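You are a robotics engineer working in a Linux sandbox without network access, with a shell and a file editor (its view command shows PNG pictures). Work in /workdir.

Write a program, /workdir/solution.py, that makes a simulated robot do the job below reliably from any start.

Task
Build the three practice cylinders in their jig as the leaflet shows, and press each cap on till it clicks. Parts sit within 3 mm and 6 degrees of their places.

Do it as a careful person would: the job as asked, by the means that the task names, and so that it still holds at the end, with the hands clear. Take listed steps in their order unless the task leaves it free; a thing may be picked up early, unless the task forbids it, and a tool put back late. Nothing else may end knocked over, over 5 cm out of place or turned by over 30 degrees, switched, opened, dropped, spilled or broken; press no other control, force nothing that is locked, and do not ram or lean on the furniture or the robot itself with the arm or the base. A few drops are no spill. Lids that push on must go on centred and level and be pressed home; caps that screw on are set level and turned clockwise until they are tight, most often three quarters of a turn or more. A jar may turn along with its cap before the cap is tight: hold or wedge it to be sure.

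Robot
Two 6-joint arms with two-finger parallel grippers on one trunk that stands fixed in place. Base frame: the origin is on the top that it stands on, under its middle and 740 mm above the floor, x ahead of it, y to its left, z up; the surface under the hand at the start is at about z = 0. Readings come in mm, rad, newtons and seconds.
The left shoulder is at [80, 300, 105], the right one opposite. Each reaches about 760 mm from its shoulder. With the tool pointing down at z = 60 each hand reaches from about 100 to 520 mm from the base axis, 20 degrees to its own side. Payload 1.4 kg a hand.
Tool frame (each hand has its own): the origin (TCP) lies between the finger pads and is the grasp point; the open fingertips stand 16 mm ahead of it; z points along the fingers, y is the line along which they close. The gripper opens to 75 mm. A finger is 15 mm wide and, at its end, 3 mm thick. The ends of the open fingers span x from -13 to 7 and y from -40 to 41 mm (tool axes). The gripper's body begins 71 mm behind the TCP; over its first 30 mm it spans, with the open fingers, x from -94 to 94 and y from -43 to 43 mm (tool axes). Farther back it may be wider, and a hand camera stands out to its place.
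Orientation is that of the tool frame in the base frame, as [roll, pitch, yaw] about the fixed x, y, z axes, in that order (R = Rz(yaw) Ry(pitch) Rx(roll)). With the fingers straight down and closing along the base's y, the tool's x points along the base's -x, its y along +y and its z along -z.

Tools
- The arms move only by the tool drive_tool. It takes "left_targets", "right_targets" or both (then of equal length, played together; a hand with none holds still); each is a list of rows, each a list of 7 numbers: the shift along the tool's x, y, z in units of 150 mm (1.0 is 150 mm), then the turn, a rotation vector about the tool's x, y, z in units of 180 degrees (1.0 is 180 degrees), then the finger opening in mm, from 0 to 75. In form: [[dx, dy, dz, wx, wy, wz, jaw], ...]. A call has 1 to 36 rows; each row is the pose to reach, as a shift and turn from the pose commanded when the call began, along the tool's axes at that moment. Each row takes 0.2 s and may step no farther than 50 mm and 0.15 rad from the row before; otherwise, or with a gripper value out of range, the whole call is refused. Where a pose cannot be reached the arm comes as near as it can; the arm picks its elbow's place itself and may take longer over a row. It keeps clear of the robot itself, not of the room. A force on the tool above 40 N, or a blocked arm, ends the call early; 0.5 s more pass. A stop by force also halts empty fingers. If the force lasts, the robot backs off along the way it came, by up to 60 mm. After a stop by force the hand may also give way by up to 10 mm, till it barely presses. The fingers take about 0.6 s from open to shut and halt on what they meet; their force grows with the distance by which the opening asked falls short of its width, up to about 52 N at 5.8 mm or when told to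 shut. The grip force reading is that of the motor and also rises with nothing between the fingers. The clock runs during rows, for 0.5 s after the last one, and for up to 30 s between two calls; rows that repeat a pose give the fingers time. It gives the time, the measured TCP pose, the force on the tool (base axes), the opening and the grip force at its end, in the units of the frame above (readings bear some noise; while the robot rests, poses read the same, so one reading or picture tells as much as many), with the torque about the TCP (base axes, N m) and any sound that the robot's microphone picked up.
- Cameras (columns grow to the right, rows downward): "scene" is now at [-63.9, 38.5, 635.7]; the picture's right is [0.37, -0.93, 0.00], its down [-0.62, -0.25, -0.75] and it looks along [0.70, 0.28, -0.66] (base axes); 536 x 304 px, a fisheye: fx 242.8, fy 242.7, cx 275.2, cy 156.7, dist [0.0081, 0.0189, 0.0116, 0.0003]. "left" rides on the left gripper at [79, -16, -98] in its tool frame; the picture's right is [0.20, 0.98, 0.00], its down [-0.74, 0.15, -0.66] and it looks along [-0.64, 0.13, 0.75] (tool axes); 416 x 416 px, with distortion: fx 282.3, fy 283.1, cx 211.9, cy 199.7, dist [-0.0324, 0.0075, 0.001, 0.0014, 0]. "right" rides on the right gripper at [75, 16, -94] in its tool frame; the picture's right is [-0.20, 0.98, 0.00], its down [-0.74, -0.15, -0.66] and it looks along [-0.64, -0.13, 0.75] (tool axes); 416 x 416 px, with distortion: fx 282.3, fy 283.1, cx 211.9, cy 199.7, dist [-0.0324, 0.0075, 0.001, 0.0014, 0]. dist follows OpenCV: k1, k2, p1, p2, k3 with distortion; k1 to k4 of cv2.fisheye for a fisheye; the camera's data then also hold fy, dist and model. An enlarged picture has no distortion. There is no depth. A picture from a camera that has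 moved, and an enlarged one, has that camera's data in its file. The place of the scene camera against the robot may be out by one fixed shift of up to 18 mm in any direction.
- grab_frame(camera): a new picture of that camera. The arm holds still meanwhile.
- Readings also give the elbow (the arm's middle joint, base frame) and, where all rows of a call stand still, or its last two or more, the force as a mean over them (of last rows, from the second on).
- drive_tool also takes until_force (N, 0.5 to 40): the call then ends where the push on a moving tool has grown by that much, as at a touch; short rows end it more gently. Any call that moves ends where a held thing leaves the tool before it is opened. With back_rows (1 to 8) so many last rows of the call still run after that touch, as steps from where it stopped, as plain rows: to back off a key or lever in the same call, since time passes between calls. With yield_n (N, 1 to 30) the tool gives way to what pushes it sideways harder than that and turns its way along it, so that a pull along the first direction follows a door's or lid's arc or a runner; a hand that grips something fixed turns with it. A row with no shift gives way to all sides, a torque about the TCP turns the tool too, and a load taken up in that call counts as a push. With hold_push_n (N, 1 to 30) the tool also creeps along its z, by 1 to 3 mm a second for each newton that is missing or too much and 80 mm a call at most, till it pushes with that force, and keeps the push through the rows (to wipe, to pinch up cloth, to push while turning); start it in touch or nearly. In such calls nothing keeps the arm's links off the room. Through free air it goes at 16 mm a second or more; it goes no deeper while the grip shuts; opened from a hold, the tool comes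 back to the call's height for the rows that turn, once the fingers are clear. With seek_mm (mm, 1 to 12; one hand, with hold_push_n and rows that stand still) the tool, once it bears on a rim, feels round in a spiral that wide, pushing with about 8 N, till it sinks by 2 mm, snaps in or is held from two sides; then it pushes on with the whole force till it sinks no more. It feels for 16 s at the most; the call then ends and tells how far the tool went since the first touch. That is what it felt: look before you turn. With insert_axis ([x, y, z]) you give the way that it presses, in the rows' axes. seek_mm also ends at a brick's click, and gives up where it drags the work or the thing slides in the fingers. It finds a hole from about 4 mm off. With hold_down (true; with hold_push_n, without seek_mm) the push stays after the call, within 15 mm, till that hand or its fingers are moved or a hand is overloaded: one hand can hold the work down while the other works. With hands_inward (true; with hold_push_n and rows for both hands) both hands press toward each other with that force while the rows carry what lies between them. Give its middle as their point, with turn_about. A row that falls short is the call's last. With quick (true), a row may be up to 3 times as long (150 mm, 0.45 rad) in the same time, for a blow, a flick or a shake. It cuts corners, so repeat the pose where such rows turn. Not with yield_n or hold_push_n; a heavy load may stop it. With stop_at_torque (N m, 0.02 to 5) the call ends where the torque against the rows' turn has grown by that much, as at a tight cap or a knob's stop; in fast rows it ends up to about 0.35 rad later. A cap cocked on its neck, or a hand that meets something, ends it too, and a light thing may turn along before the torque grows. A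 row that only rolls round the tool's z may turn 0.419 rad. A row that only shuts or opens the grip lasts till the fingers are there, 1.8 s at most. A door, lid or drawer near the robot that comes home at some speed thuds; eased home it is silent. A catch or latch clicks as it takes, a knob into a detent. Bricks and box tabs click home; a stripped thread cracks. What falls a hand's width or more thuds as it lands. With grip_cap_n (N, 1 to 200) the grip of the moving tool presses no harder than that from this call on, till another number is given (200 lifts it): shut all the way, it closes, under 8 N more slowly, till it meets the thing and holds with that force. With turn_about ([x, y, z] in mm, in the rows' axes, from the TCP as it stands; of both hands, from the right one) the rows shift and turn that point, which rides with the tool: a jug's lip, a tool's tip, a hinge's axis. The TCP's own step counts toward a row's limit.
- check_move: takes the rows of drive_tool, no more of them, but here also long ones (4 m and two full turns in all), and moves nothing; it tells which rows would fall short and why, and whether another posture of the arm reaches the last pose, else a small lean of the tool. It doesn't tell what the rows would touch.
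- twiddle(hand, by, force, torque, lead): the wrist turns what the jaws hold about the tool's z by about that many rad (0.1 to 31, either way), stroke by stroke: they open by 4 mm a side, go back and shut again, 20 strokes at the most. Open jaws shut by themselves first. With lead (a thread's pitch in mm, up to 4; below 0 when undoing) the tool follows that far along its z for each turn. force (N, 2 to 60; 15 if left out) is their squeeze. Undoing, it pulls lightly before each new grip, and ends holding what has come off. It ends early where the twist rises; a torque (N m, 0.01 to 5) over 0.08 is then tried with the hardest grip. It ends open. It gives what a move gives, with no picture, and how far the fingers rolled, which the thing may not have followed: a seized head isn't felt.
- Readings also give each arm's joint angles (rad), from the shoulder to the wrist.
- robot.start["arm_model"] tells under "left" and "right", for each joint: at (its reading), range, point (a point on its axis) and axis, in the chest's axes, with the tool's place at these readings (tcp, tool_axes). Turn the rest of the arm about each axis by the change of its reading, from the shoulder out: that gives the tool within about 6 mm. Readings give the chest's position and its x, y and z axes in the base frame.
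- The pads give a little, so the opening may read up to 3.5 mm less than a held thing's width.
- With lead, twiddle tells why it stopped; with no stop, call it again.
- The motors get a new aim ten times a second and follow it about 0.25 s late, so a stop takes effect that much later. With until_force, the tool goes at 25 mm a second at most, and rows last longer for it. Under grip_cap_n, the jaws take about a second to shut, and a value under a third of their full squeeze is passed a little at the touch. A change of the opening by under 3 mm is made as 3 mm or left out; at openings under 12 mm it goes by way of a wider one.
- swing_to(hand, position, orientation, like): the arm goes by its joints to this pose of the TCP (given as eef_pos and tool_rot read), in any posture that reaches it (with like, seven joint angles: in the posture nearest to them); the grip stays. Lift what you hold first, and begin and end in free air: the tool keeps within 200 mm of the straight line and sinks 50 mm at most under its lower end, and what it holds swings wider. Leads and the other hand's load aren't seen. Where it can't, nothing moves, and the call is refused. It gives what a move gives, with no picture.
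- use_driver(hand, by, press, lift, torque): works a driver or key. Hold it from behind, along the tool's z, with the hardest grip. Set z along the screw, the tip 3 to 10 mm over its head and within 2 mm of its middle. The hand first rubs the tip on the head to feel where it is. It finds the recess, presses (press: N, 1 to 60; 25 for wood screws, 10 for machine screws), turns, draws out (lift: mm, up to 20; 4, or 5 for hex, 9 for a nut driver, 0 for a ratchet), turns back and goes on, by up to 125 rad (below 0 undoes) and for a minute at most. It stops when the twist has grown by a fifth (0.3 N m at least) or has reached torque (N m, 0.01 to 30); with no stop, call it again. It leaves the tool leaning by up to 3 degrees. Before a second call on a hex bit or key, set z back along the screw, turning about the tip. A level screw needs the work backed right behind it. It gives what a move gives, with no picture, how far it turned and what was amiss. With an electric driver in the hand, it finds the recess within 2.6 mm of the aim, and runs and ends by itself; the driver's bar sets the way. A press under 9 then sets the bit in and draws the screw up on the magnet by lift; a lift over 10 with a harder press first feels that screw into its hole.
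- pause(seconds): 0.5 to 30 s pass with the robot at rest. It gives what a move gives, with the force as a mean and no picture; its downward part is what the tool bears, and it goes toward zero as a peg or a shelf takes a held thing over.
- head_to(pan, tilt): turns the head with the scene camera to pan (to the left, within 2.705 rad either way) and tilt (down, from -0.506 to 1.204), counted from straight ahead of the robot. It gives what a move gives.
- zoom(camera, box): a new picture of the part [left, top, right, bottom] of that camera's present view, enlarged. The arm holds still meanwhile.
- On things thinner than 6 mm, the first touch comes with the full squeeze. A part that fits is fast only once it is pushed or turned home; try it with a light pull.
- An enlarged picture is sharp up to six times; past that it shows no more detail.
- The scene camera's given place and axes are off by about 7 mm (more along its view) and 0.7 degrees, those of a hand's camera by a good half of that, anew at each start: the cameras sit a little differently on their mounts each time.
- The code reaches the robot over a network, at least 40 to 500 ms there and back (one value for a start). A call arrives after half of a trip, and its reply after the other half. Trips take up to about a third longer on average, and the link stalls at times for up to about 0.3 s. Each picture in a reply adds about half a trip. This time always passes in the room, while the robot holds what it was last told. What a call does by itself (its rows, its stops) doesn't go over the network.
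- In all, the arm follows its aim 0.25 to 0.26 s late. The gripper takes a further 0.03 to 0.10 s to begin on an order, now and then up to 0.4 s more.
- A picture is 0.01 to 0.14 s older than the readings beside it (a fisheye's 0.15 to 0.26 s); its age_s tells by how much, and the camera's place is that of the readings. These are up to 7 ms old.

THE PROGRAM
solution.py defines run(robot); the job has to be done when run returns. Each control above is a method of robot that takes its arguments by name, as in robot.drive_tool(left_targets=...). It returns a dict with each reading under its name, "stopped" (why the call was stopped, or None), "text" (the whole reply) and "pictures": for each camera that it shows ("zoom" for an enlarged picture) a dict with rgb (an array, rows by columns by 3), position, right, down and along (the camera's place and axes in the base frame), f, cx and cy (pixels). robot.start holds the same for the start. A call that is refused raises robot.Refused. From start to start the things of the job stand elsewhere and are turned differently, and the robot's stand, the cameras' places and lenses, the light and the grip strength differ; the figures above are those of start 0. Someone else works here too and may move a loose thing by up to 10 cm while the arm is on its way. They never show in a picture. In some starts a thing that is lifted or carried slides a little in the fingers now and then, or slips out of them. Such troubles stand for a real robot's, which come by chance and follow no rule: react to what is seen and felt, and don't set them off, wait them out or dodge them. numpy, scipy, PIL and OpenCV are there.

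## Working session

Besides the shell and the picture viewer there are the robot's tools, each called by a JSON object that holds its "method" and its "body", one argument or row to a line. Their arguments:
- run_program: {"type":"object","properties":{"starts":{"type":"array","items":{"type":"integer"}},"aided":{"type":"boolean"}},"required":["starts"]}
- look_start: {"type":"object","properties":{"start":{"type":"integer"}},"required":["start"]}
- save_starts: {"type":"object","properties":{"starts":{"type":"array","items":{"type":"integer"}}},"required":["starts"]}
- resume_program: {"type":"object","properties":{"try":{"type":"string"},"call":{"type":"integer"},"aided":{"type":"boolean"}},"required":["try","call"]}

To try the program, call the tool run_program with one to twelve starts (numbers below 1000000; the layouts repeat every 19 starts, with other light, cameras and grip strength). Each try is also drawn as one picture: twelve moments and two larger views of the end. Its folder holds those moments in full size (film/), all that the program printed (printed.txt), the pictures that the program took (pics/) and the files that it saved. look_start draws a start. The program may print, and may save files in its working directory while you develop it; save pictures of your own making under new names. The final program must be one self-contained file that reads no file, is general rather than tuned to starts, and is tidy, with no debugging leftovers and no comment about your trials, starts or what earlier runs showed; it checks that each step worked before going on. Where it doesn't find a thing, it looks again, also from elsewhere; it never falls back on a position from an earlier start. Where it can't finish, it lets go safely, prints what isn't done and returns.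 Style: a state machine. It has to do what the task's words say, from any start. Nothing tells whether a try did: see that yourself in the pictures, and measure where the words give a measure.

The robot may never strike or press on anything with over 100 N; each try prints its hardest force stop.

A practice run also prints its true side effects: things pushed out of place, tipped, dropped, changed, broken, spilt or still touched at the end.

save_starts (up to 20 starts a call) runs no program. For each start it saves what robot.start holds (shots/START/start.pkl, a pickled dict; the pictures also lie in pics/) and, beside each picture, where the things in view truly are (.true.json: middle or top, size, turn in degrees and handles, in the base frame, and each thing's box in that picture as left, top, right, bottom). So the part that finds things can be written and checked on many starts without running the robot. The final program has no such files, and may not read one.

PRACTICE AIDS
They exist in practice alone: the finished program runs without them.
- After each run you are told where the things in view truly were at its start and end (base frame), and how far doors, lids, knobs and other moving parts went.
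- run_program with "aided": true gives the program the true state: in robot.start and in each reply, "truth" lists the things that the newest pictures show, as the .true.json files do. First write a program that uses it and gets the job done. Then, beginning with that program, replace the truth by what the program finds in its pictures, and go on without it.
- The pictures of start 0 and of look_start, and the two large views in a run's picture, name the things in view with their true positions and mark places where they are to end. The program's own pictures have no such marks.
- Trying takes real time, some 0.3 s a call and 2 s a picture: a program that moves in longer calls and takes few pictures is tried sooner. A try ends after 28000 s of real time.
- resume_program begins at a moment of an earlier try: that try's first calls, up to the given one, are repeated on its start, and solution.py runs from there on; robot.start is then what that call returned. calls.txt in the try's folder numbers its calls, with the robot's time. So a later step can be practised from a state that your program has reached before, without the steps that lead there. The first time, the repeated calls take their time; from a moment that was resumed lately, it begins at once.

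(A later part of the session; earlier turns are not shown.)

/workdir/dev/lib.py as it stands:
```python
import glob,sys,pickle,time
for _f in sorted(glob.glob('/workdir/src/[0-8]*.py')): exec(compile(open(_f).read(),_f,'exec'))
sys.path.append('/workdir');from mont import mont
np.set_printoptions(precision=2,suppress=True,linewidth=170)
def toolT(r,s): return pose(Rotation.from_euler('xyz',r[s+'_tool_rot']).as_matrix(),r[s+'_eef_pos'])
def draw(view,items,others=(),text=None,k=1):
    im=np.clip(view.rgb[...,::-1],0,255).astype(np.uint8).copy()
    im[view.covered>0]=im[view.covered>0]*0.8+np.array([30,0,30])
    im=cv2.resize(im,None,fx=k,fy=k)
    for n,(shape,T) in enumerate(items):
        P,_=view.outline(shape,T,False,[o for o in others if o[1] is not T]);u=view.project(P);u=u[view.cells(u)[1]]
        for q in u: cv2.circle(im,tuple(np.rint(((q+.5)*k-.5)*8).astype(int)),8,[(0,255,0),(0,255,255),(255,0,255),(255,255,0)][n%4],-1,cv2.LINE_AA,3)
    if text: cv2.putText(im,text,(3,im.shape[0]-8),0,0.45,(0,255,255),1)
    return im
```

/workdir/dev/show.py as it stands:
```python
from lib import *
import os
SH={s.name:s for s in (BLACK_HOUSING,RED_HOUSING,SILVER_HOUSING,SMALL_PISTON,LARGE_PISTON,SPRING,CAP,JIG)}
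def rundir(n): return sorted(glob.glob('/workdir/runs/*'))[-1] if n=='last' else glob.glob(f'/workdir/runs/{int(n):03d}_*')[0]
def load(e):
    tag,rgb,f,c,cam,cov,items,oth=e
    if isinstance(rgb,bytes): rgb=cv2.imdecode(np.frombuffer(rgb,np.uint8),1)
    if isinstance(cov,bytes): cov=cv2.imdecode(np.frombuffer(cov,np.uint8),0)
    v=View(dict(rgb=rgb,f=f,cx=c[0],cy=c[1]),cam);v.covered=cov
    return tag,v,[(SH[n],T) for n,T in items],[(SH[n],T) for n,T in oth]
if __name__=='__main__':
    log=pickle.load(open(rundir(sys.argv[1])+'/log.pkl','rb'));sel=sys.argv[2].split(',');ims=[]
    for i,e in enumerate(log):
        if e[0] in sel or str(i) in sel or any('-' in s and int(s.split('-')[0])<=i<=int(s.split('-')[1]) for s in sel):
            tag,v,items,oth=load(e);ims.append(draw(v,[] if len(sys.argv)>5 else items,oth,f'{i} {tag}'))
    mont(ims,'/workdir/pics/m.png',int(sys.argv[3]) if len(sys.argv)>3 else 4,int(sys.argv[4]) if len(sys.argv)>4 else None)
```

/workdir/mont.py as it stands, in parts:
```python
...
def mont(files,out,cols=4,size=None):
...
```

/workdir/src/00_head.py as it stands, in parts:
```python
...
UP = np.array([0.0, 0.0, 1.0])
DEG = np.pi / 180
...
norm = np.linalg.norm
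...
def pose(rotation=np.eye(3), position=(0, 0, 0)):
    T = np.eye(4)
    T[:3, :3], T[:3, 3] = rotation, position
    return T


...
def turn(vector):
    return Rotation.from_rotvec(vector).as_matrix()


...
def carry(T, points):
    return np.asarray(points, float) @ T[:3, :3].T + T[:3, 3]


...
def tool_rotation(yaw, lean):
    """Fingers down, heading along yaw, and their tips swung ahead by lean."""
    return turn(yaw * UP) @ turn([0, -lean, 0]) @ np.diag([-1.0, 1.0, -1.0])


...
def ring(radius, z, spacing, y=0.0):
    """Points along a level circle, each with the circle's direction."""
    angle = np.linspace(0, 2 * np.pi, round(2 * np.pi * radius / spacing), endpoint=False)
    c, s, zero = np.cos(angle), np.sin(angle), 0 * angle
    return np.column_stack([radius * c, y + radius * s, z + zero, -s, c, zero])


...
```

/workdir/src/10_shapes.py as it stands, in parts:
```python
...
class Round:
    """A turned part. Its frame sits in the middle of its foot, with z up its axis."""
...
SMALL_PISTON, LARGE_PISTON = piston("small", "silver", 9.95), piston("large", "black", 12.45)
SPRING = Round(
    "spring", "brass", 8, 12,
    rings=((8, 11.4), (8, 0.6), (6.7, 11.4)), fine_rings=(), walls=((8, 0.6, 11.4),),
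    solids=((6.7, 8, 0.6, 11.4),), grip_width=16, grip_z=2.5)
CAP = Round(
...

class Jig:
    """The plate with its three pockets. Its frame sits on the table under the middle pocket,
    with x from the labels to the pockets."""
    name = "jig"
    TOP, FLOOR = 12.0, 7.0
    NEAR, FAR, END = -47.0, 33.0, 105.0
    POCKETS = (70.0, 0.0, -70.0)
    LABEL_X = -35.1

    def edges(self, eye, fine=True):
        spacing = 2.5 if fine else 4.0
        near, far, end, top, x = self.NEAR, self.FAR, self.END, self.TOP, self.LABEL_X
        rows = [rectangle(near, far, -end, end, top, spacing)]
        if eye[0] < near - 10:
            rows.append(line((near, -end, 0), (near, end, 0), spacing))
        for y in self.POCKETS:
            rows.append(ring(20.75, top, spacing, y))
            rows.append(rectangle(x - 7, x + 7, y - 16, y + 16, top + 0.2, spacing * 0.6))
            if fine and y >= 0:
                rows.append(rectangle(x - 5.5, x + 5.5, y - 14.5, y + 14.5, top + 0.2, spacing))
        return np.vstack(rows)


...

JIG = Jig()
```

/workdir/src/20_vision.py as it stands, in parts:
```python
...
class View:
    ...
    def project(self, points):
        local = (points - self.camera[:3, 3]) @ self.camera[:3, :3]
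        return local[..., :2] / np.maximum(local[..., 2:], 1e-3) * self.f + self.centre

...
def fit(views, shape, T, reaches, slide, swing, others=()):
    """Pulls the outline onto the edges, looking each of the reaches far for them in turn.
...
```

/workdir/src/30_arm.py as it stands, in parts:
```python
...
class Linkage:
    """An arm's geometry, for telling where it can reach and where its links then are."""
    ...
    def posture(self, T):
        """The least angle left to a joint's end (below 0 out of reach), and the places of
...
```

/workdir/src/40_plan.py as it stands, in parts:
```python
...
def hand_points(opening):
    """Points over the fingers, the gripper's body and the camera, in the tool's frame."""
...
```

View /workdir/pics/m.png

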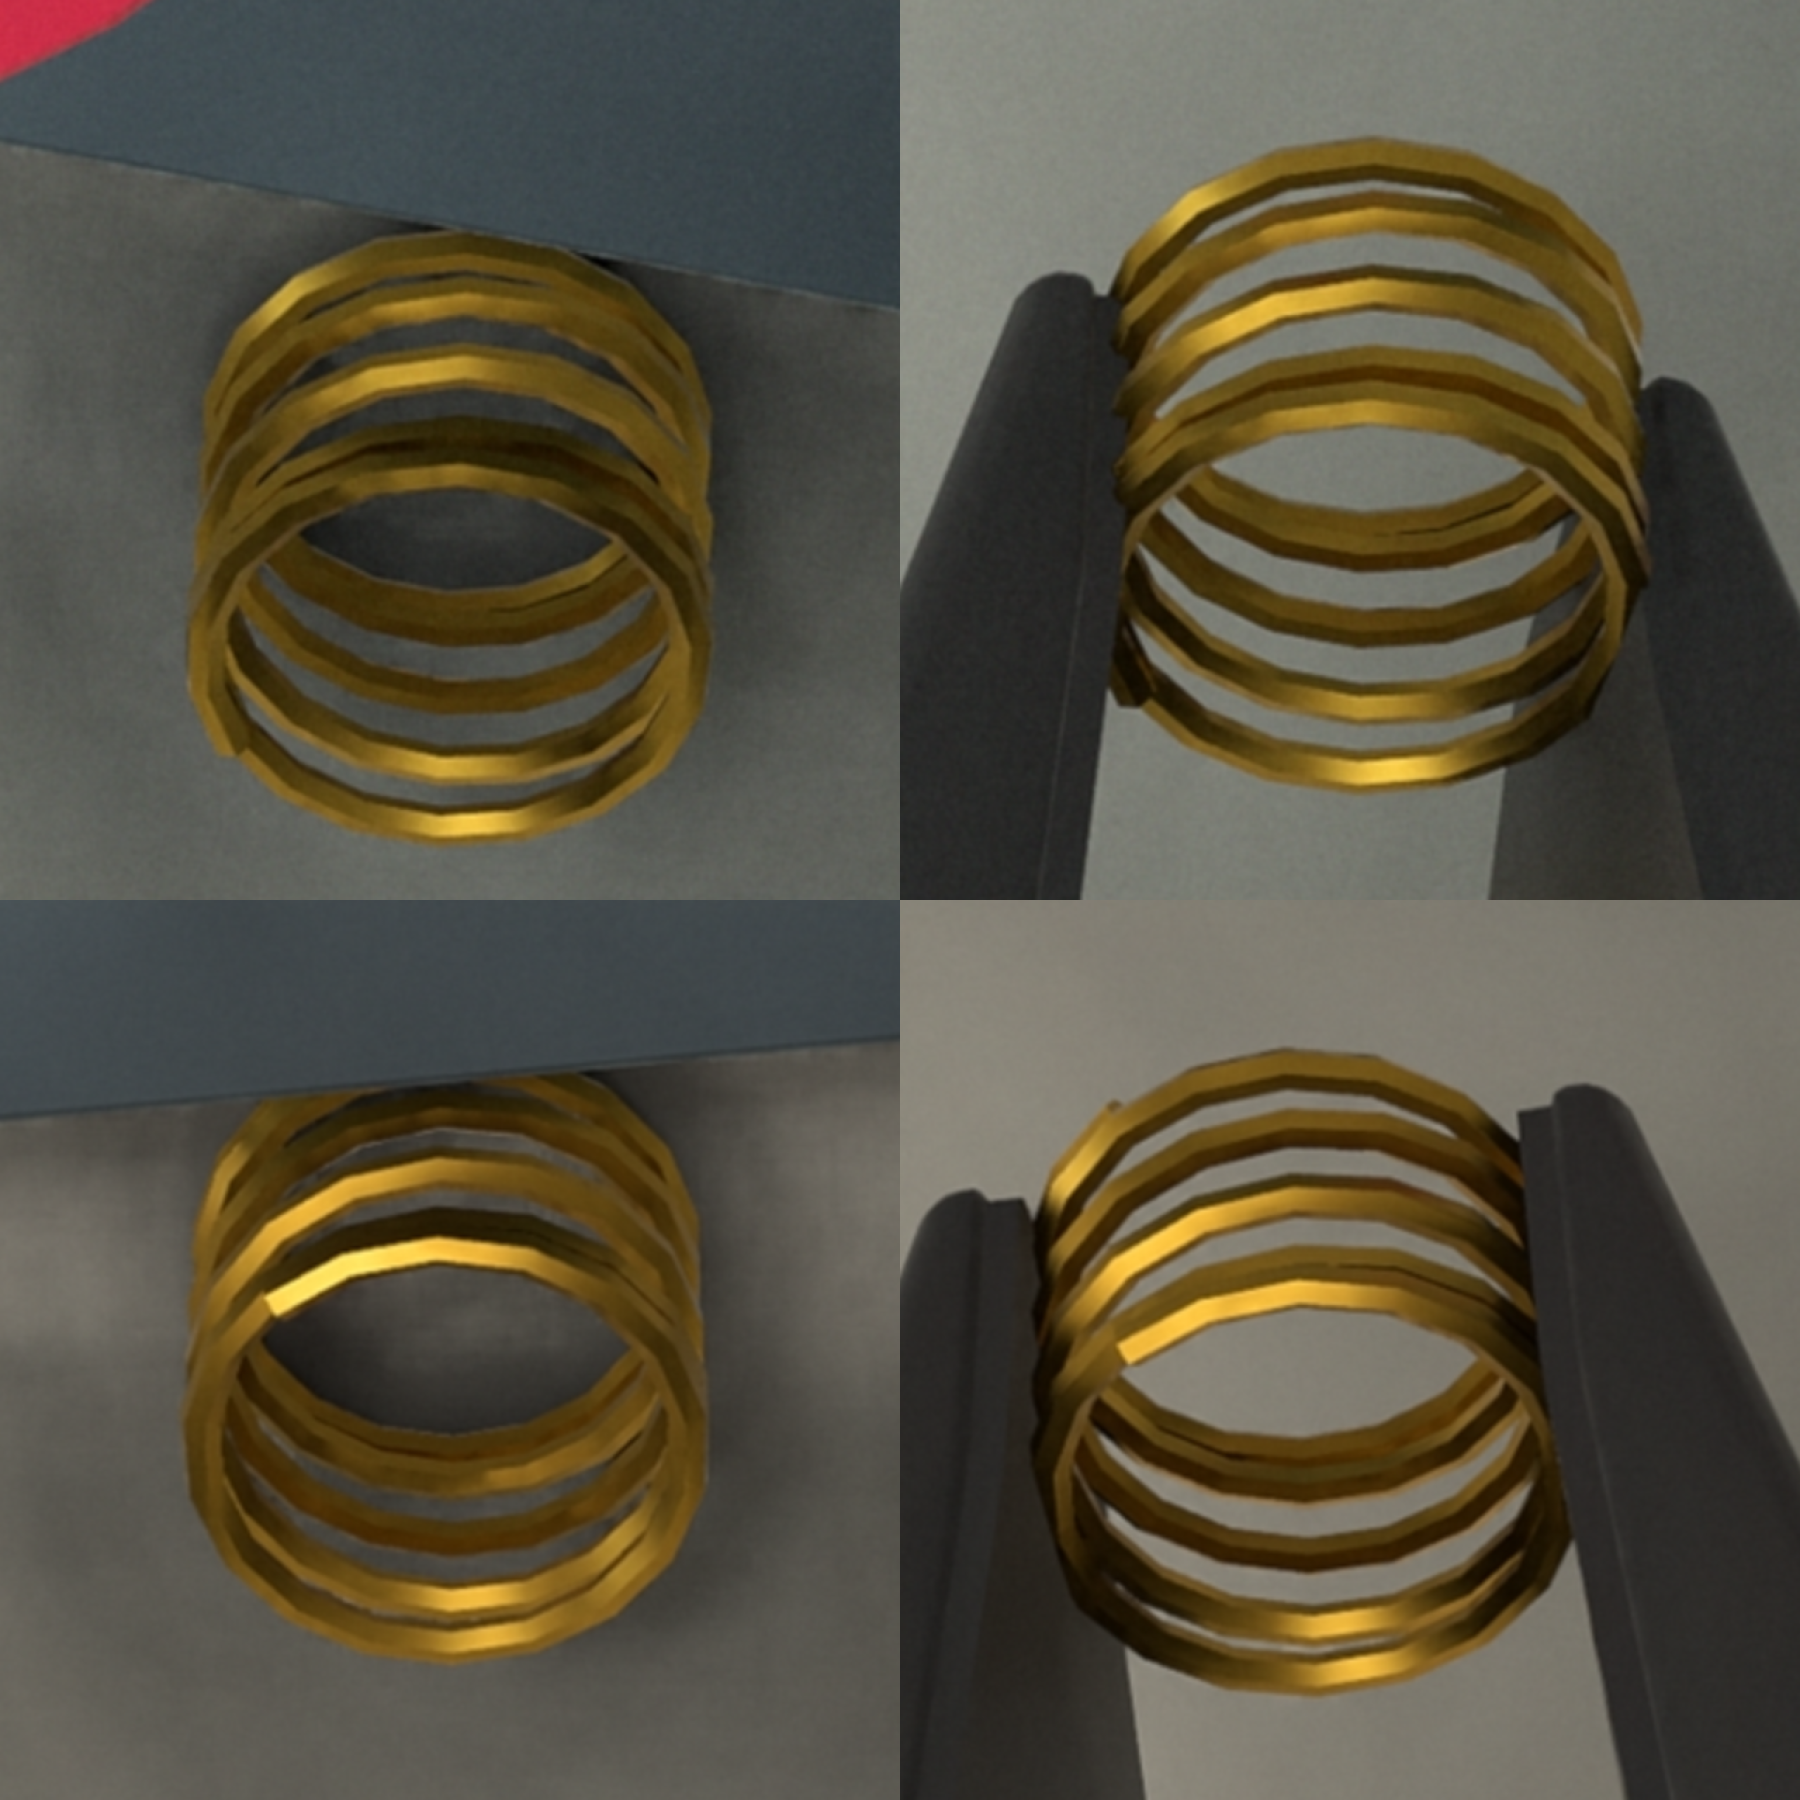

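```bash
cd /workdir/dev; cat > fitspring.py <<'E'
from show import *
from scipy.optimize import least_squares
log=pickle.load(open(rundir(8)+'/log.pkl','rb'))
V=[]
for i in (46,47,58,59):
    tag,v,items,oth=load(log[i]);T=items[0][1]
    r=cv2.GaussianBlur(v.rgb,(0,0),.6);s=(r[...,0]-r[...,2])/(r[...,0]+r[...,2]+20)
    bg=np.median(s);m=np.clip((s-bg-.06)/.25,0,1)
    roi=np.zeros(m.shape,np.uint8);P=carry(T,np.vstack([ring(10,z,2)[:,:3] for z in (-2,14)]));cv2.fillConvexPoly(roi,cv2.convexHull(v.project(P).astype(np.int32)),1)
    w=(roi>0)&(v.covered==0)
    if i==58: w[:135]=0
    V.append((v,T,m,w))
def centre(g,hand):
    R,w,N,e,ze,H=g[:6]
    t=np.linspace(0,N,int(round(N*16))+1)
    z=np.interp(t,[0,e,N-e,N],[w,w+ze,H-w-ze,H-w]);a=hand*2*np.pi*t
    return a,z
def render(v,T,g,hand,k=3):
    R,w=g[:2];a,z=centre(g,hand)
    rings=np.stack([np.column_stack([(R+w*np.cos(b))*np.cos(a),(R+w*np.cos(b))*np.sin(a),z+w*np.sin(b)]) for b in g[6]+np.arange(4)*np.pi/2],1)
    u=(v.project(carry(T,rings))+.5)*k-.5;im=np.zeros((416*k,416*k),np.uint8)
    for i in range(len(a)-1): cv2.fillConvexPoly(im,cv2.convexHull(np.rint(u[i:i+2].reshape(-1,2)*16).astype(np.int32)),255,cv2.LINE_8,4)
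    return cv2.resize(im,(416,416),interpolation=cv2.INTER_AREA)/255.
def P(T,p): return pose(turn([p[3]*.05,p[4]*.05,0])@turn(p[5]*.3*UP),T[:3,3]+p[:3])
def res(k,p,g,hand,sig):
    v,T,m,w=V[k];d=cv2.GaussianBlur((render(v,P(T,p),g,hand)-m)*w,(0,0),sig);return d[w][::3]
def lm(f,x,steps,it):
    x=np.array(x,float)
    for _ in range(it):
        r=f(x);J=np.array([(f(x+s*e)-f(x-s*e))/2/s for s,e in zip(steps,np.eye(len(x)))]).T
        A=J.T@J;x=x-np.linalg.solve(A+np.diag(np.diag(A))*1e-3+1e-3*np.eye(len(x)),J.T@r)
    return x,(f(x)**2).sum()
g=np.array([7.55,.65,4.5,.75,1.1,12.5,0])
for hand in (1,-1):
    ps=[]
    for k in range(4):
        c=[((res(k,np.r_[0,0,0,0,0,y/.3],g,hand,3)**2).sum(),y) for y in np.arange(0,2*np.pi,np.pi/8)]
        best=min((lm(lambda p:res(k,p,g,hand,2.5),np.r_[0,0,0,0,0,y/.3],[.1]*6,3) for _,y in sorted(c)[:3]),key=lambda b:b[1]);print(hand,k,best);ps.append(best[0])
    pickle.dump(ps,open(f'sp{hand}.pkl','wb'))
    mont([np.uint8(255*np.dstack([V[k][2]*V[k][3],V[k][2],render(V[k][0],P(V[k][1],ps[k]),g,hand)])) for k in range(4)],f'/workdir/pics/h{hand}.png',4,None)
mont([cv2.imread(f'/workdir/pics/h{h}.png') for h in (1,-1)],'/workdir/pics/m.png',1,None)
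E
time python3 fitspring.py; cat ../mont.py
```

```text
1 0 (array([-1.08, -0.38,  1.4 ,  0.21, -0.18,  2.63]), np.float64(610.0411974731685))
1 1 (array([-2.33, -0.79,  2.53, -0.12, -0.25,  3.73]), np.float64(510.57867050621894))
1 2 (array([ 0.06,  0.05, -0.24,  0.62, -0.15, 17.02]), np.float64(307.38082185172857))
1 3 (array([-1.67,  0.01,  1.67,  0.18,  0.07, 18.26]), np.float64(461.4443858431865))
-1 0 (array([-1.66, -0.18,  2.09,  0.48, -0.05, 18.37]), np.float64(770.9016260318504))
-1 1 (array([-1.67, -0.18,  1.61, -0.31, -0.33, 19.7 ]), np.float64(614.9976426727961))
-1 2 (array([-0.  ,  0.27, -0.17,  0.72, -0.17,  3.99]), np.float64(405.23699849697914))
-1 3 (array([-1.49,  0.45,  1.59,  0.23,  0.02,  1.37]), np.float64(641.2853352650067))
import sys,cv2,numpy as np,os
def mont(files,out,cols=4,size=None):
    ims=[]
    for f in files:
        m=cv2.imread(f) if isinstance(f,str) else f
        if size: m=cv2.resize(m,(size,int(size*m.shape[0]/m.shape[1])),interpolation=cv2.INTER_AREA)
        m=m.copy()
        if isinstance(f,str): cv2.putText(m,os.path.basename(f)[:-4],(3,14),0,0.5,(0,255,255),1)
        ims.append(m)
    h=max(m.shape[0] for m in ims);w=max(m.shape[1] for m in ims)
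    rows=(len(ims)+cols-1)//cols
    o=np.zeros((rows*h,min(cols,len(ims))*w,3),np.uint8)
    for i,m in enumerate(ims): o[i//cols*h:i//cols*h+m.shape[0],i%cols*w:i%cols*w+m.shape[1]]=m
    cv2.imwrite(out,o)
if __name__=='__main__':
    mont(sys.argv[4:],sys.argv[1],int(sys.argv[2]),int(sys.argv[3]) or None)
real	0m4.598s
user	0m5.019s
sys	0m0.363s
```

View /workdir/pics/m.png

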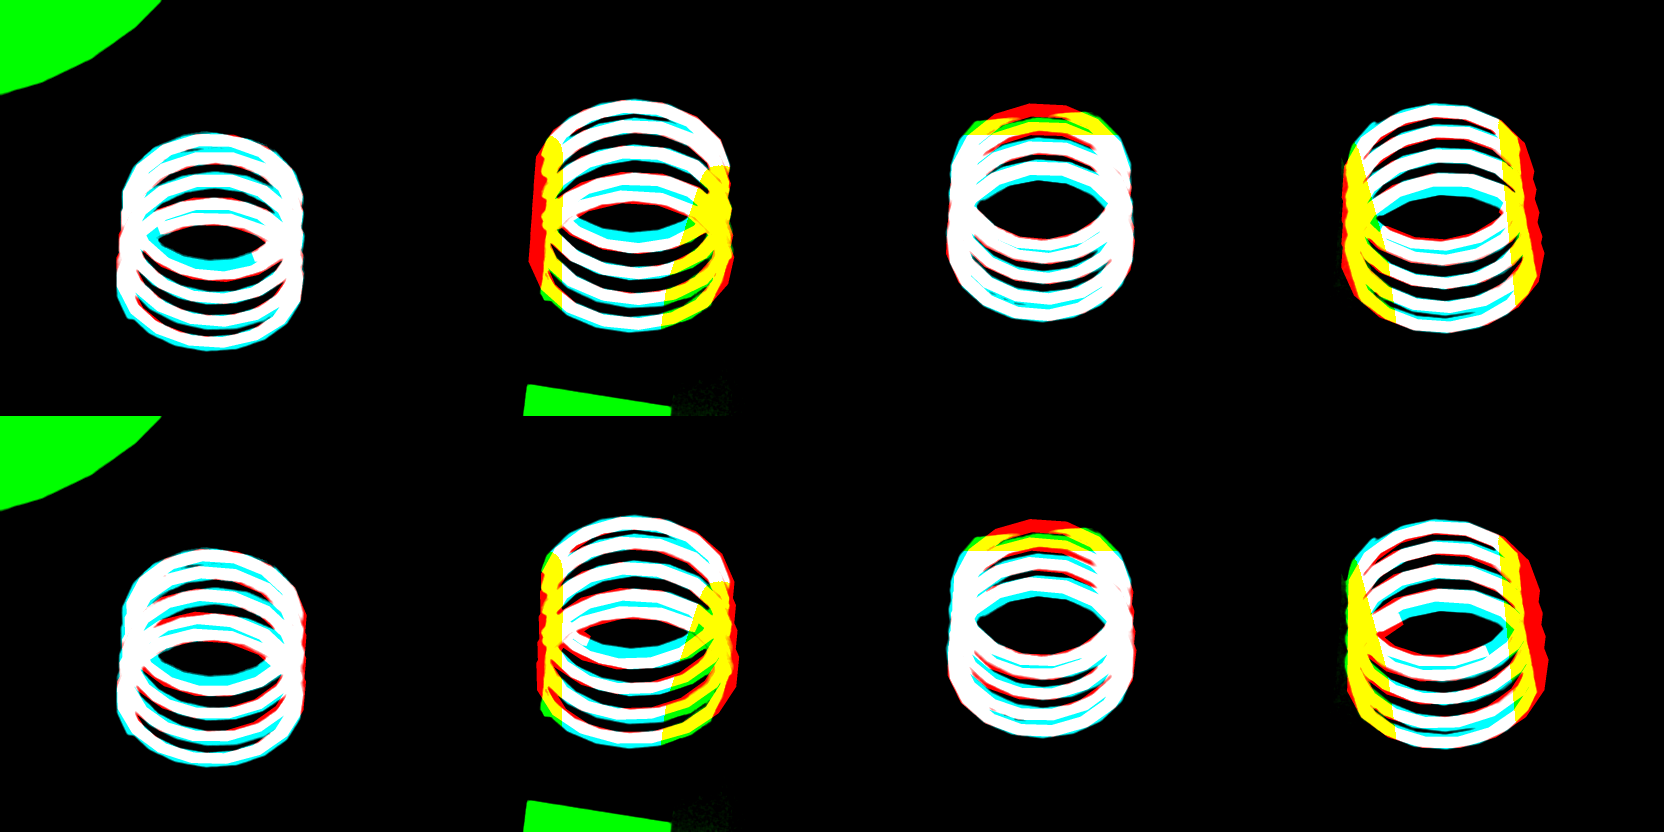

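```bash
cd /workdir/dev; python3 - <<'E'
s=open('fitspring.py').read()
s=s[:s.index('g=np.array([7.55')]+'''
for e,ze,H in ((1,1.3,13),(.75,.6,12.5)):
  g=np.array([7.3,.7,5,e,ze,H,0]);hand=1;ps=[]
  for k in range(4):
    c=[((res(k,np.r_[-2,0,2,0,0,y/.3],g,hand,3)**2).sum(),y) for y in np.arange(0,2*np.pi,np.pi/8)]
    best=min((lm(lambda p:res(k,p,g,hand,2.5),np.r_[-2,0,2,0,0,y/.3],[.1]*6,4) for _,y in sorted(c)[:4]),key=lambda b:b[1]);print(hand,k,best);ps.append(best[0])
  def allres(x,sig):
    gg=g.copy();gg[[1,3,4,5,6]]=x[:5];return np.concatenate([res(k,x[5+6*k:11+6*k],gg,hand,sig) for k in range(4)])
  x=np.r_[g[[1,3,4,5,6]],np.concatenate(ps)]
  for sig in (2.5,1.2): x,c=lm(lambda x:allres(x,sig),x,[.04,.04,.05,.05,.1]+[.05]*24,5);print(x[:5],c);print(x[5:].reshape(4,6))
  g[[1,3,4,5,6]]=x[:5];ps=x[5:].reshape(4,6)
  mont([np.uint8(255*np.dstack([V[k][2]*V[k][3],V[k][2],render(V[k][0],P(V[k][1],ps[k]),g,hand)])) for k in range(4)],f'/workdir/pics/h{e}.png',4,None)
mont([cv2.imread(f'/workdir/pics/h{h}.png') for h in (1,.75)],'/workdir/pics/m.png',1,None)
'''
open('fitspring.py','w').write(s)
E
time python3 fitspring.py
```

```text
1 0 (array([-3.37, -0.9 ,  3.95,  0.11, -0.56, 18.41]), np.float64(208.11792507238738))
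1 1 (array([-3.99, -1.09,  4.22,  0.05, -0.71, 19.56]), np.float64(201.28839915593665))
1 2 (array([-2.24,  0.26,  2.82,  0.51, -0.71, 11.88]), np.float64(111.3744110408119))
1 3 (array([-3.33,  0.14,  3.52,  0.09, -0.49, 12.82]), np.float64(192.60673019144105))
[ 0.73  1.02  0.58 12.14  0.03] 256.8841181642934
[[-3.45 -0.93  4.42  0.07 -0.52 18.49]
 [-3.87 -1.1   4.42 -0.04 -0.69 19.06]
 [-2.15  0.26  3.11  0.54 -0.68 12.03]
 [-2.92  0.09  3.47 -0.01 -0.51 12.76]]
[ 0.73  1.02  0.6  12.14  0.02] 505.16904165751504
[[-3.54 -0.93  4.53  0.12 -0.48 18.59]
 [-3.97 -1.12  4.51 -0.01 -0.66 18.96]
 [-2.14  0.28  3.11  0.59 -0.71 12.12]
 [-2.97  0.13  3.53  0.08 -0.51 12.79]]
1 0 (array([-3.42, -0.95,  4.09,  0.07, -0.41, 17.13]), np.float64(366.3125432299946))
1 1 (array([-4.44, -1.23,  4.73, -0.01, -0.5 , 18.25]), np.float64(316.35242925983397))
1 2 (array([-2.1 ,  0.26,  2.62,  0.48, -0.33,  9.39]), np.float64(244.62100994758373))
1 3 (array([-3.7 ,  0.18,  4.13,  0.14, -0.3 , 12.8 ]), np.float64(313.7294019719569))
[ 0.73  1.    0.47 12.01 -0.  ] 357.62573702736984
[[-3.53 -0.95  4.47  0.09 -0.46 17.47]
 [-3.97 -1.11  4.47 -0.03 -0.63 17.97]
 [-2.33  0.28  3.19  0.51 -0.51  9.83]
 [-3.09  0.12  3.72  0.05 -0.44 12.82]]
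[ 0.73  1.01  0.55 12.11 -0.  ] 652.30520147586
[[-3.49 -0.93  4.4   0.12 -0.48 17.69]
 [-3.97 -1.11  4.4  -0.01 -0.66 17.85]
 [-2.36  0.27  3.18  0.48 -0.59 10.09]
 [-3.02  0.13  3.61  0.09 -0.49 12.8 ]]
real	0m24.730s
user	0m29.339s
sys	0m1.832s
```

View /workdir/pics/m.png

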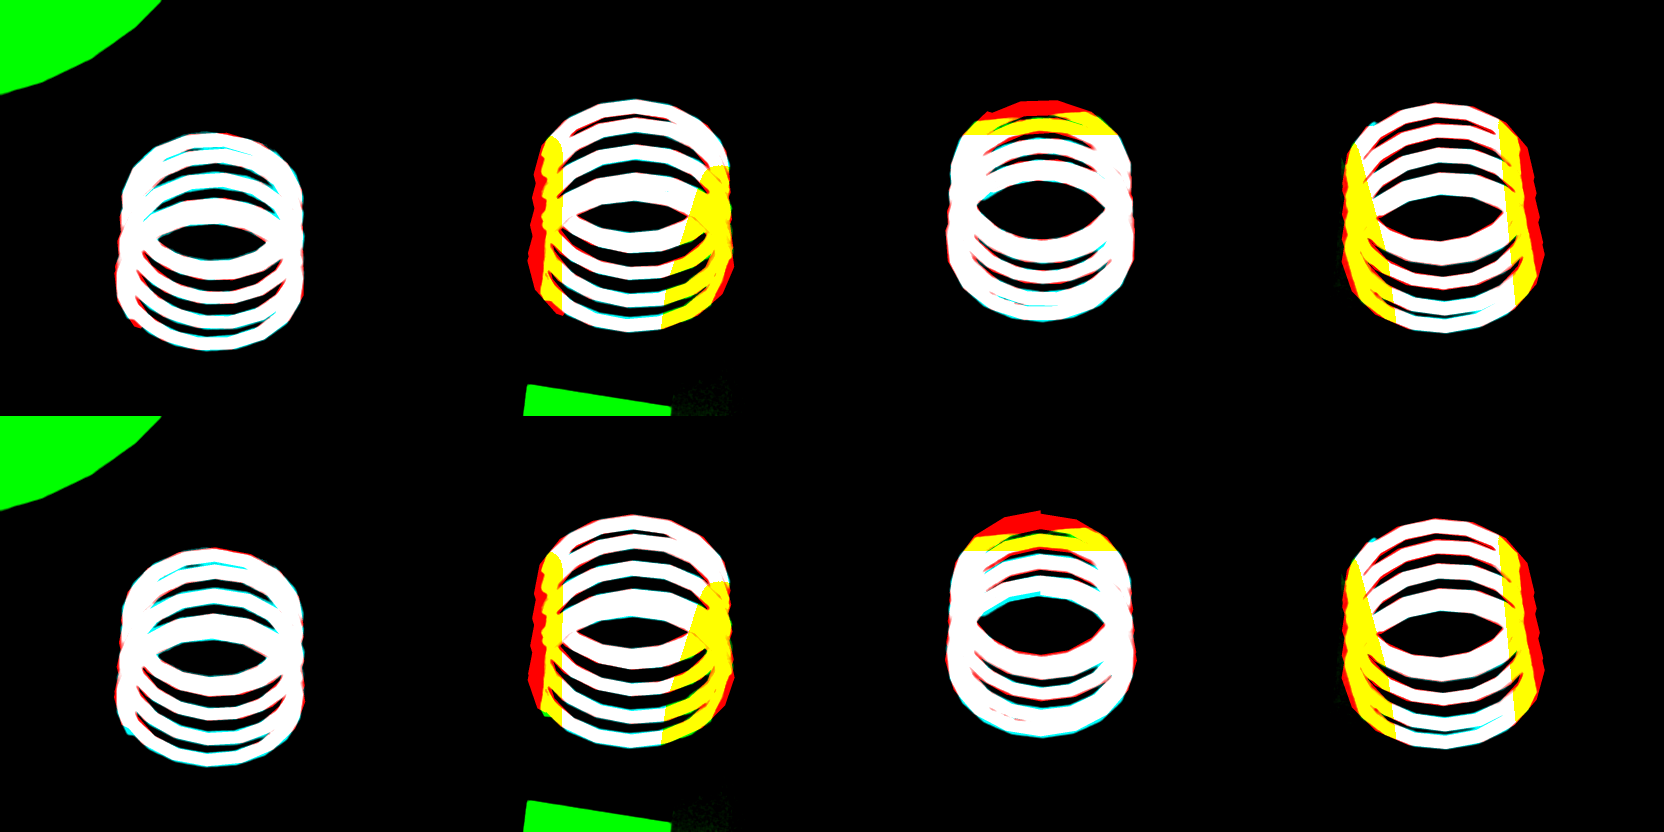

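```bash
cd /workdir
python3 - <<'E'
import pickle,json,glob,numpy as np
s=pickle.load(open('shots/0/start.pkl','rb'))
print(s['arm_model']['left']['range'],s['arm_model']['left']['at'])
print(s['text'][:1500])
for n in range(19):
    th={}
    for f in glob.glob(f'shots/{n}/**/*.true.json',recursive=True):
        d=json.load(open(f));d=d if isinstance(d,list) else d.get('things',d)
        for t in d: th[(t['name'],tuple(t['centre']))]=t
    if n==0: print(sorted(th))
    print(n,' '.join(f"{k[0][:14]}({k[1][0]:.0f},{k[1][1]:.0f})" for k in sorted(th) if any(w in k[0] for w in('housing','piston','spring','cap'))))
E
```

```text
[[-2.58309, 3.01942], [-1.53589, 2.05949], [0.0, 0.0], [0.03491, 3.05433], [-1.53589, 1.53589], [0.03491, 3.10669], [-2.05949, 2.05949]] [0.00419, 0.43319, 0.0, 1.26763, 1.43798, 1.56556, 0.00925]
time_s: 0.0
left_eef_pos: [398.2, 297.2, 131.9]
left_tool_rot: [-3.137, 0.004, -3.136]
left_wrist_force: [-0.1, -0.7, 0.2]
left_wrist_torque: [-0.01, 0.01, -0.01]
left_grip_width: 75.0
left_finger_force: 0.1
left_joint angles: [0.003, 0.433, 0.0, 1.267, 1.438, 1.566, 0.009]
left_elbow: [190.9, 299.0, 344.8]
right_eef_pos: [397.7, -297.9, 131.0]
right_tool_rot: [3.138, 0.002, 3.136]
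right_wrist_force: [-0.2, 0.1, -0.1]
right_wrist_torque: [0.0, 0.03, -0.04]
right_grip_width: 75.0
right_finger_force: 0.1
right_joint angles: [0.003, 0.433, 0.0, 1.271, 1.436, 1.567, 0.009]
right_elbow: [191.0, -300.1, 345.0]
chest position: [0.2, -0.2, 105.1]
chest axes: [[1.0, 0.0, 0.0], [0.0, 1.0, 0.0], [0.0, 0.0, 1.0]]
head pan, tilt: [0.38, 0.724]
[('blanking block', (370.0, -436.0, 14.0)), ('cylinder cap', (156.0, -89.0, 7.0)), ('cylinder cap', (240.0, -119.0, 7.0)), ('cylinder cap', (253.0, -201.0, 7.0)), ('cylinder housing', (318.0, 222.0, 13.0)), ('cylinder housing', (388.0, 175.0, 13.0)), ('cylinder housing', (447.0, -104.0, 13.0)), ('large piston', (214.0, 80.0, 19.0)), ('large piston', (394.0, -183.0, 19.0)), ('piston spring', (188.0, -241.0, 6.0)), ('piston spring', (409.0, -232.0, 6.0)), ('piston spring', (473.0, -208.0, 6.0)), ('seal plate', (280.0, -434.0, 12.0)), ('small piston', (137.0, 186.0, 19.0)), ('solenoid valve', (370.0, -494.0, 26.0)), ('valve coil', (450.0, -500.0, 14.0))]
0 cylinder cap(156,-89) cylinder cap(240,-119) cylinder cap(253,-201) cylinder housi(318,222) cylinder housi(388,175) cylinder housi(447,-104) large piston(214,80) large piston(394,-183) piston spring(188,-241) piston spring(409,-232) piston spring(473,-208) small piston(137,186)
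1 cylinder cap(262,-59) cylinder cap(265,-201) cylinder cap(433,-202) cylinder housi(255,108) cylinder housi(324,235) cylinder housi(404,159) large piston(151,245) large piston(427,96) piston spring(316,-321) small piston(286,181)
2 cylinder cap(225,-343) cylinder cap(265,-137) cylinder cap(478,-181) cylinder housi(149,-183) cylinder housi(152,10) cylinder housi(468,105) large piston(430,-34) large piston(480,4) piston spring(405,-242) piston spring(497,-332) small piston(347,136)
3 cylinder cap(315,-285) cylinder cap(440,-257) cylinder cap(467,-164) cylinder housi(170,197) cylinder housi(424,-46) cylinder housi(455,162) large piston(120,131) large piston(267,109) small piston(256,-120)
4 cylinder cap(281,-247) cylinder cap(451,-243) cylinder cap(477,-145) cylinder housi(234,-57) cylinder housi(357,113) cylinder housi(402,-21) large piston(216,182) large piston(496,66) piston spring(400,-132) piston spring(460,-317) small piston(218,84)
5 cylinder cap(94,-123) cylinder cap(289,-289) cylinder cap(483,-94) cylinder housi(252,120) cylinder housi(403,-36) cylinder housi(417,130) large piston(156,211) large piston(172,31) small piston(402,251)
6 cylinder cap(201,-460) cylinder cap(223,-146) cylinder cap(224,-249) cylinder housi(379,-296) cylinder housi(382,206) cylinder housi(427,-67) large piston(163,-56) large piston(481,65) piston spring(485,-332) small piston(403,64)
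7 cylinder cap(158,-219) cylinder cap(250,-60) cylinder cap(324,-160) cylinder housi(265,218) cylinder housi(413,136) cylinder housi(558,282) large piston(208,62) large piston(481,234) small piston(181,17)
8 cylinder cap(134,-160) cylinder cap(356,-372) cylinder cap(497,-229) cylinder housi(119,-33) cylinder housi(336,151) cylinder housi(609,164) large piston(104,70) large piston(391,-10) piston spring(404,-278) small piston(491,-43)
9 cylinder cap(179,24) cylinder cap(183,-138) cylinder cap(359,-66) cylinder housi(277,263) cylinder housi(381,190) cylinder housi(389,124) large piston(431,280) large piston(445,409) small piston(383,19)
10 cylinder cap(191,-246) cylinder cap(451,-226) cylinder cap(479,-352) cylinder housi(96,131) cylinder housi(253,3) cylinder housi(362,161) large piston(259,130) large piston(409,-133) small piston(418,246)
11 cylinder cap(232,-209) cylinder cap(437,-365) cylinder housi(178,-110) cylinder housi(377,246) cylinder housi(391,-95) large piston(216,63) large piston(352,141) small piston(449,97)
12 cylinder cap(224,35) cylinder cap(392,-64) cylinder cap(466,117) cylinder housi(216,198) cylinder housi(225,129) cylinder housi(550,353) large piston(294,397) large piston(360,236) small piston(424,170)
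13 cylinder cap(166,-24) cylinder cap(178,-354) cylinder cap(336,-338) cylinder housi(343,196) cylinder housi(442,139) cylinder housi(454,-265) large piston(263,-203) large piston(405,-114) piston spring(478,-319) small piston(259,-26)
14 cylinder cap(144,-270) cylinder cap(409,-219) cylinder cap(445,-141) cylinder housi(177,-1) cylinder housi(181,79) cylinder housi(326,304) large piston(203,280) large piston(417,392) piston spring(502,154) small piston(459,59)
15 cylinder cap(351,-183) cylinder cap(424,-128) cylinder cap(439,25) cylinder housi(158,-51) cylinder housi(379,230) cylinder housi(448,202) large piston(437,322) large piston(491,315) piston spring(364,-282) piston spring(581,-144) small piston(322,260)
16 cylinder cap(255,-7) cylinder cap(385,168) cylinder cap(436,-181) cylinder housi(147,84) cylinder housi(246,222) cylinder housi(392,330) large piston(473,344) small piston(426,217)
17 cylinder cap(190,-239) cylinder cap(211,-99) cylinder cap(349,-236) cylinder housi(259,3) cylinder housi(431,-182) cylinder housi(492,-41) large piston(131,233) large piston(491,153) piston spring(367,-291) small piston(361,291)
18 cylinder cap(283,-206) cylinder cap(441,-79) cylinder cap(525,-275) cylinder housi(258,257) cylinder housi(299,192) cylinder housi(502,115) large piston(359,267) large piston(398,346) piston spring(402,-163) small piston(444,192)
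```

```bash
cd /workdir; python3 - <<'E'
s=open('src/10_shapes.py').read()
s=s.replace('''SPRING = Round(
    "spring", "brass", 8, 12,
    rings=((8, 11.4), (8, 0.6), (6.7, 11.4)), fine_rings=(), walls=((8, 0.6, 11.4),),
    solids=((6.7, 8, 0.6, 11.4),), grip_width=16, grip_z=2.5)''','''SPRING = Round(
    "spring", "brass", 8, 12,
    rings=((7.9, 11), (7.9, 1), (6.5, 11)), fine_rings=(), walls=((7.8, 1, 11),),
    solids=((6.5, 7.8, 1, 11),), grip_width=16, grip_z=3)''')
s=s.replace('''class Jig:''','''class Coil:
    """The spring's wire itself, for an exact fit from close by."""
    name = "coil"
    RADIUS, WIRE = 7.2, 0.7
    TURNS, HEIGHTS = (0, 1, 4, 5), (0.7, 1.3, 10.7, 11.3)

    def edges(self, eye, fine=True):
        """The wire's two flanks, where they stand against the background."""
        turns = np.linspace(0, self.TURNS[-1], 240)
        outward = np.column_stack([np.cos(2 * np.pi * turns), np.sin(2 * np.pi * turns), 0 * turns])
        core = self.RADIUS * outward + np.interp(turns, self.TURNS, self.HEIGHTS)[:, None] * UP
        along = np.gradient(core, axis=0)
        across = np.cross(along, core - eye)
        radial, axial = (across * outward).sum(1, keepdims=True), across[:, 2:]
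        flank = self.WIRE * np.where(abs(radial) > abs(axial), outward, UP)
        points = np.vstack([core + flank, core - flank])
        rays = (points - eye) / norm(points - eye, axis=1, keepdims=True)
        miss = ((core - eye) ** 2).sum(1) - (rays @ (core - eye).T) ** 2
        elsewhere = abs(np.tile(turns, 2)[:, None] - turns) > 0.12
        clear = ~(elsewhere & (miss < 0.85 ** 2)).any(1)
        return np.hstack([points, np.vstack([along, along])])[clear]


class Jig:''')
s=s.replace("TOP, FLOOR = 12.0, 7.0","TOP, FLOOR = 12.0, 6.0").replace("JIG = Jig()","JIG, COIL = Jig(), Coil()")
open('src/10_shapes.py','w').write(s)
E
cd dev; sed -i 's/SPRING,CAP,JIG)}/SPRING,CAP,JIG,COIL)}/' show.py; cat > t_coil.py <<'E'
from show import *
log=pickle.load(open(rundir(8)+'/log.pkl','rb'))
ims=[]
for i in (45,46,47,54,55,57,58,59,63):
    tag,v,items,oth=load(log[i]);T=items[0][1];t0=time.time()
    f=fit([v],SPRING,T,(2,1.5,1,.7,.5),6,3*DEG)
    c=[fit([v],COIL,f.T@pose(turn(y*UP)),(.7,.5,.4),3,np.array([3,3,20])*DEG) for y in np.arange(8)*np.pi/4]
    g=max(c,key=lambda g:g.support)
    g2=fit([v],COIL,g.T,(.5,.4,.3,.3),3,np.array([3,3,20])*DEG)
    print(i,tag,'ring',f.T[:3,3]-T[:3,3],round(f.support,2),'coil',g2.T[:3,3]-T[:3,3],g2.T[:2,2]/DEG,round(np.arctan2(g2.T[1,0],g2.T[0,0]),2),round(g2.support,2),g2.seen,np.array([x.support for x in c]),round(time.time()-t0,2))
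    ims.append(draw(v,[(COIL,g2.T)],[],f'{i} {tag}',k=2))
mont(ims,'/workdir/pics/m.png',3,600)
E
python3 t_coil.py
cat > t_park.py <<'E'
from lib import *
s=pickle.load(open('../shots/0/start.pkl','rb'))
L=Linkage(s['arm_model']['left'],np.array(s['chest position']))
eye=np.array([-85,0,602.])
for p,yaw,lean in (((230,320,220),0,20),((260,380,300),20,45),((240,380,340),25,50),((220,380,320),30,40),((280,360,360),15,60),((200,400,280),40,35)):
    T=pose(tool_rotation(yaw*DEG,lean*DEG),p);room,links=L.posture(T)
    pts=np.vstack([carry(T,hand_points(75)),links])
    g=eye+(pts-eye)*(eye[2]/(eye[2]-pts[:,2:]))
    print(p,round(room,2),links[1:].round().tolist(),'ymax',pts[:,1].max().round(),'shadow ymin',g[:-4][g[:-4,0]<640,1].min(initial=999).round(), g[-4:,:2].round().tolist())
E
python3 t_park.py
```

```text
45 hover ring [-1.54 -0.38  2.37] 0.87 coil [-1.62 -0.33  2.94] [-2.4  -1.03] -0.02 0.98 133 [0.96 0.91 0.9  0.88 0.96 0.93 0.95 0.92] 0.12
46 close ring [-2.36 -0.55  2.74] 0.9 coil [-3.93 -1.04  4.92] [-1.07 -0.15] -0.84 0.98 223 [0.77 0.83 0.88 0.86 0.81 0.88 0.97 0.98] 0.18
47 held ring [-2.64 -0.65  2.87] 1.0 coil [-3.9  -1.09  4.3 ] [-1.83 -0.  ] -1.04 1.0 179 [0.98 0.87 0.91 0.91 0.87 0.9  0.99 0.99] 0.1
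54 before ring [-2.97 -0.72  3.25] 1.0 coil [-4.21 -1.16  4.8 ] [-0.57  0.07] -0.87 0.98 170 [0.86 0.83 0.92 0.93 0.81 0.87 0.98 0.99] 0.08
55 in ring [ 0.75  0.21 -0.81] 1.0 coil [ 0.25 -0.16 -0.18] [0.01 0.29] -0.57 0.9 172 [0.89 0.79 0.82 0.77 0.85 0.75 0.83 0.89] 0.08
57 hover ring [-1.02  0.03  2.07] 0.83 coil [-1.47 -0.04  3.19] [-2.34 -2.83] 0.91 0.96 98 [0.86 0.97 0.96 0.95 0.92 0.94 0.97 0.94] 0.07
58 close ring [-1.95  0.24  2.75] 0.88 coil [-2.68  0.33  3.93] [-1.88 -1.95] -2.43 0.91 175 [0.82 0.84 0.75 0.89 0.87 0.92 0.91 0.77] 0.12
59 held ring [-1.95 -0.04  2.25] 0.79 coil [-3.56  0.16  4.34] [-0.83 -0.22] -2.09 0.99 178 [0.94 0.93 0.87 0.89 0.98 0.99 0.99 0.87] 0.1
63 before ring [-1.91  0.09  2.26] 0.89 coil [-1.79  0.25  2.14] [-0.41 -1.46] 0.32 0.94 167 [0.95 0.91 0.85 0.91 0.89 0.9  0.94 0.72] 0.09
(230, 320, 220) 0.07 [[-32.0, 288.0, 344.0], [189.0, 317.0, 461.0], [214.0, 320.0, 391.0]] ymax 384.0 shadow ymin 422.0 [[115.0, 366.0], [39.0, 671.0], [1087.0, 1352.0], [771.0, 915.0]]
(260, 380, 300) 0.26 [[-43.0, 256.0, 334.0], [131.0, 330.0, 501.0], [179.0, 350.0, 449.0]] ymax 443.0 shadow ymin 590.0 [[113.0, 373.0], [9.0, 574.0], [1201.0, 1968.0], [951.0, 1376.0]]
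(240, 380, 340) 0.18 [[-47.0, 254.0, 331.0], [98.0, 316.0, 528.0], [150.0, 338.0, 481.0]] ymax 437.0 shadow ymin 632.0 [[113.0, 373.0], [-0.0, 565.0], [1407.0, 2577.0], [1081.0, 1677.0]]
(220, 380, 320) 0.02 [[-34.0, 257.0, 339.0], [113.0, 324.0, 533.0], [157.0, 343.0, 476.0]] ymax 444.0 shadow ymin 618.0 [[113.0, 373.0], [32.0, 588.0], [1633.0, 2805.0], [1066.0, 1637.0]]
(280, 360, 360) 0.39 [[-58.0, 267.0, 327.0], [100.0, 311.0, 518.0], [162.0, 328.0, 481.0]] ymax 417.0 shadow ymin 628.0 [[114.0, 370.0], [-26.0, 584.0], [1247.0, 2236.0], [1147.0, 1637.0]]
(200, 400, 280) 0.07 [[-36.0, 236.0, 332.0], [119.0, 339.0, 502.0], [154.0, 362.0, 441.0]] ymax 465.0 shadow ymin 571.0 [[111.0, 377.0], [24.0, 527.0], [1147.0, 2044.0], [813.0, 1357.0]]
```

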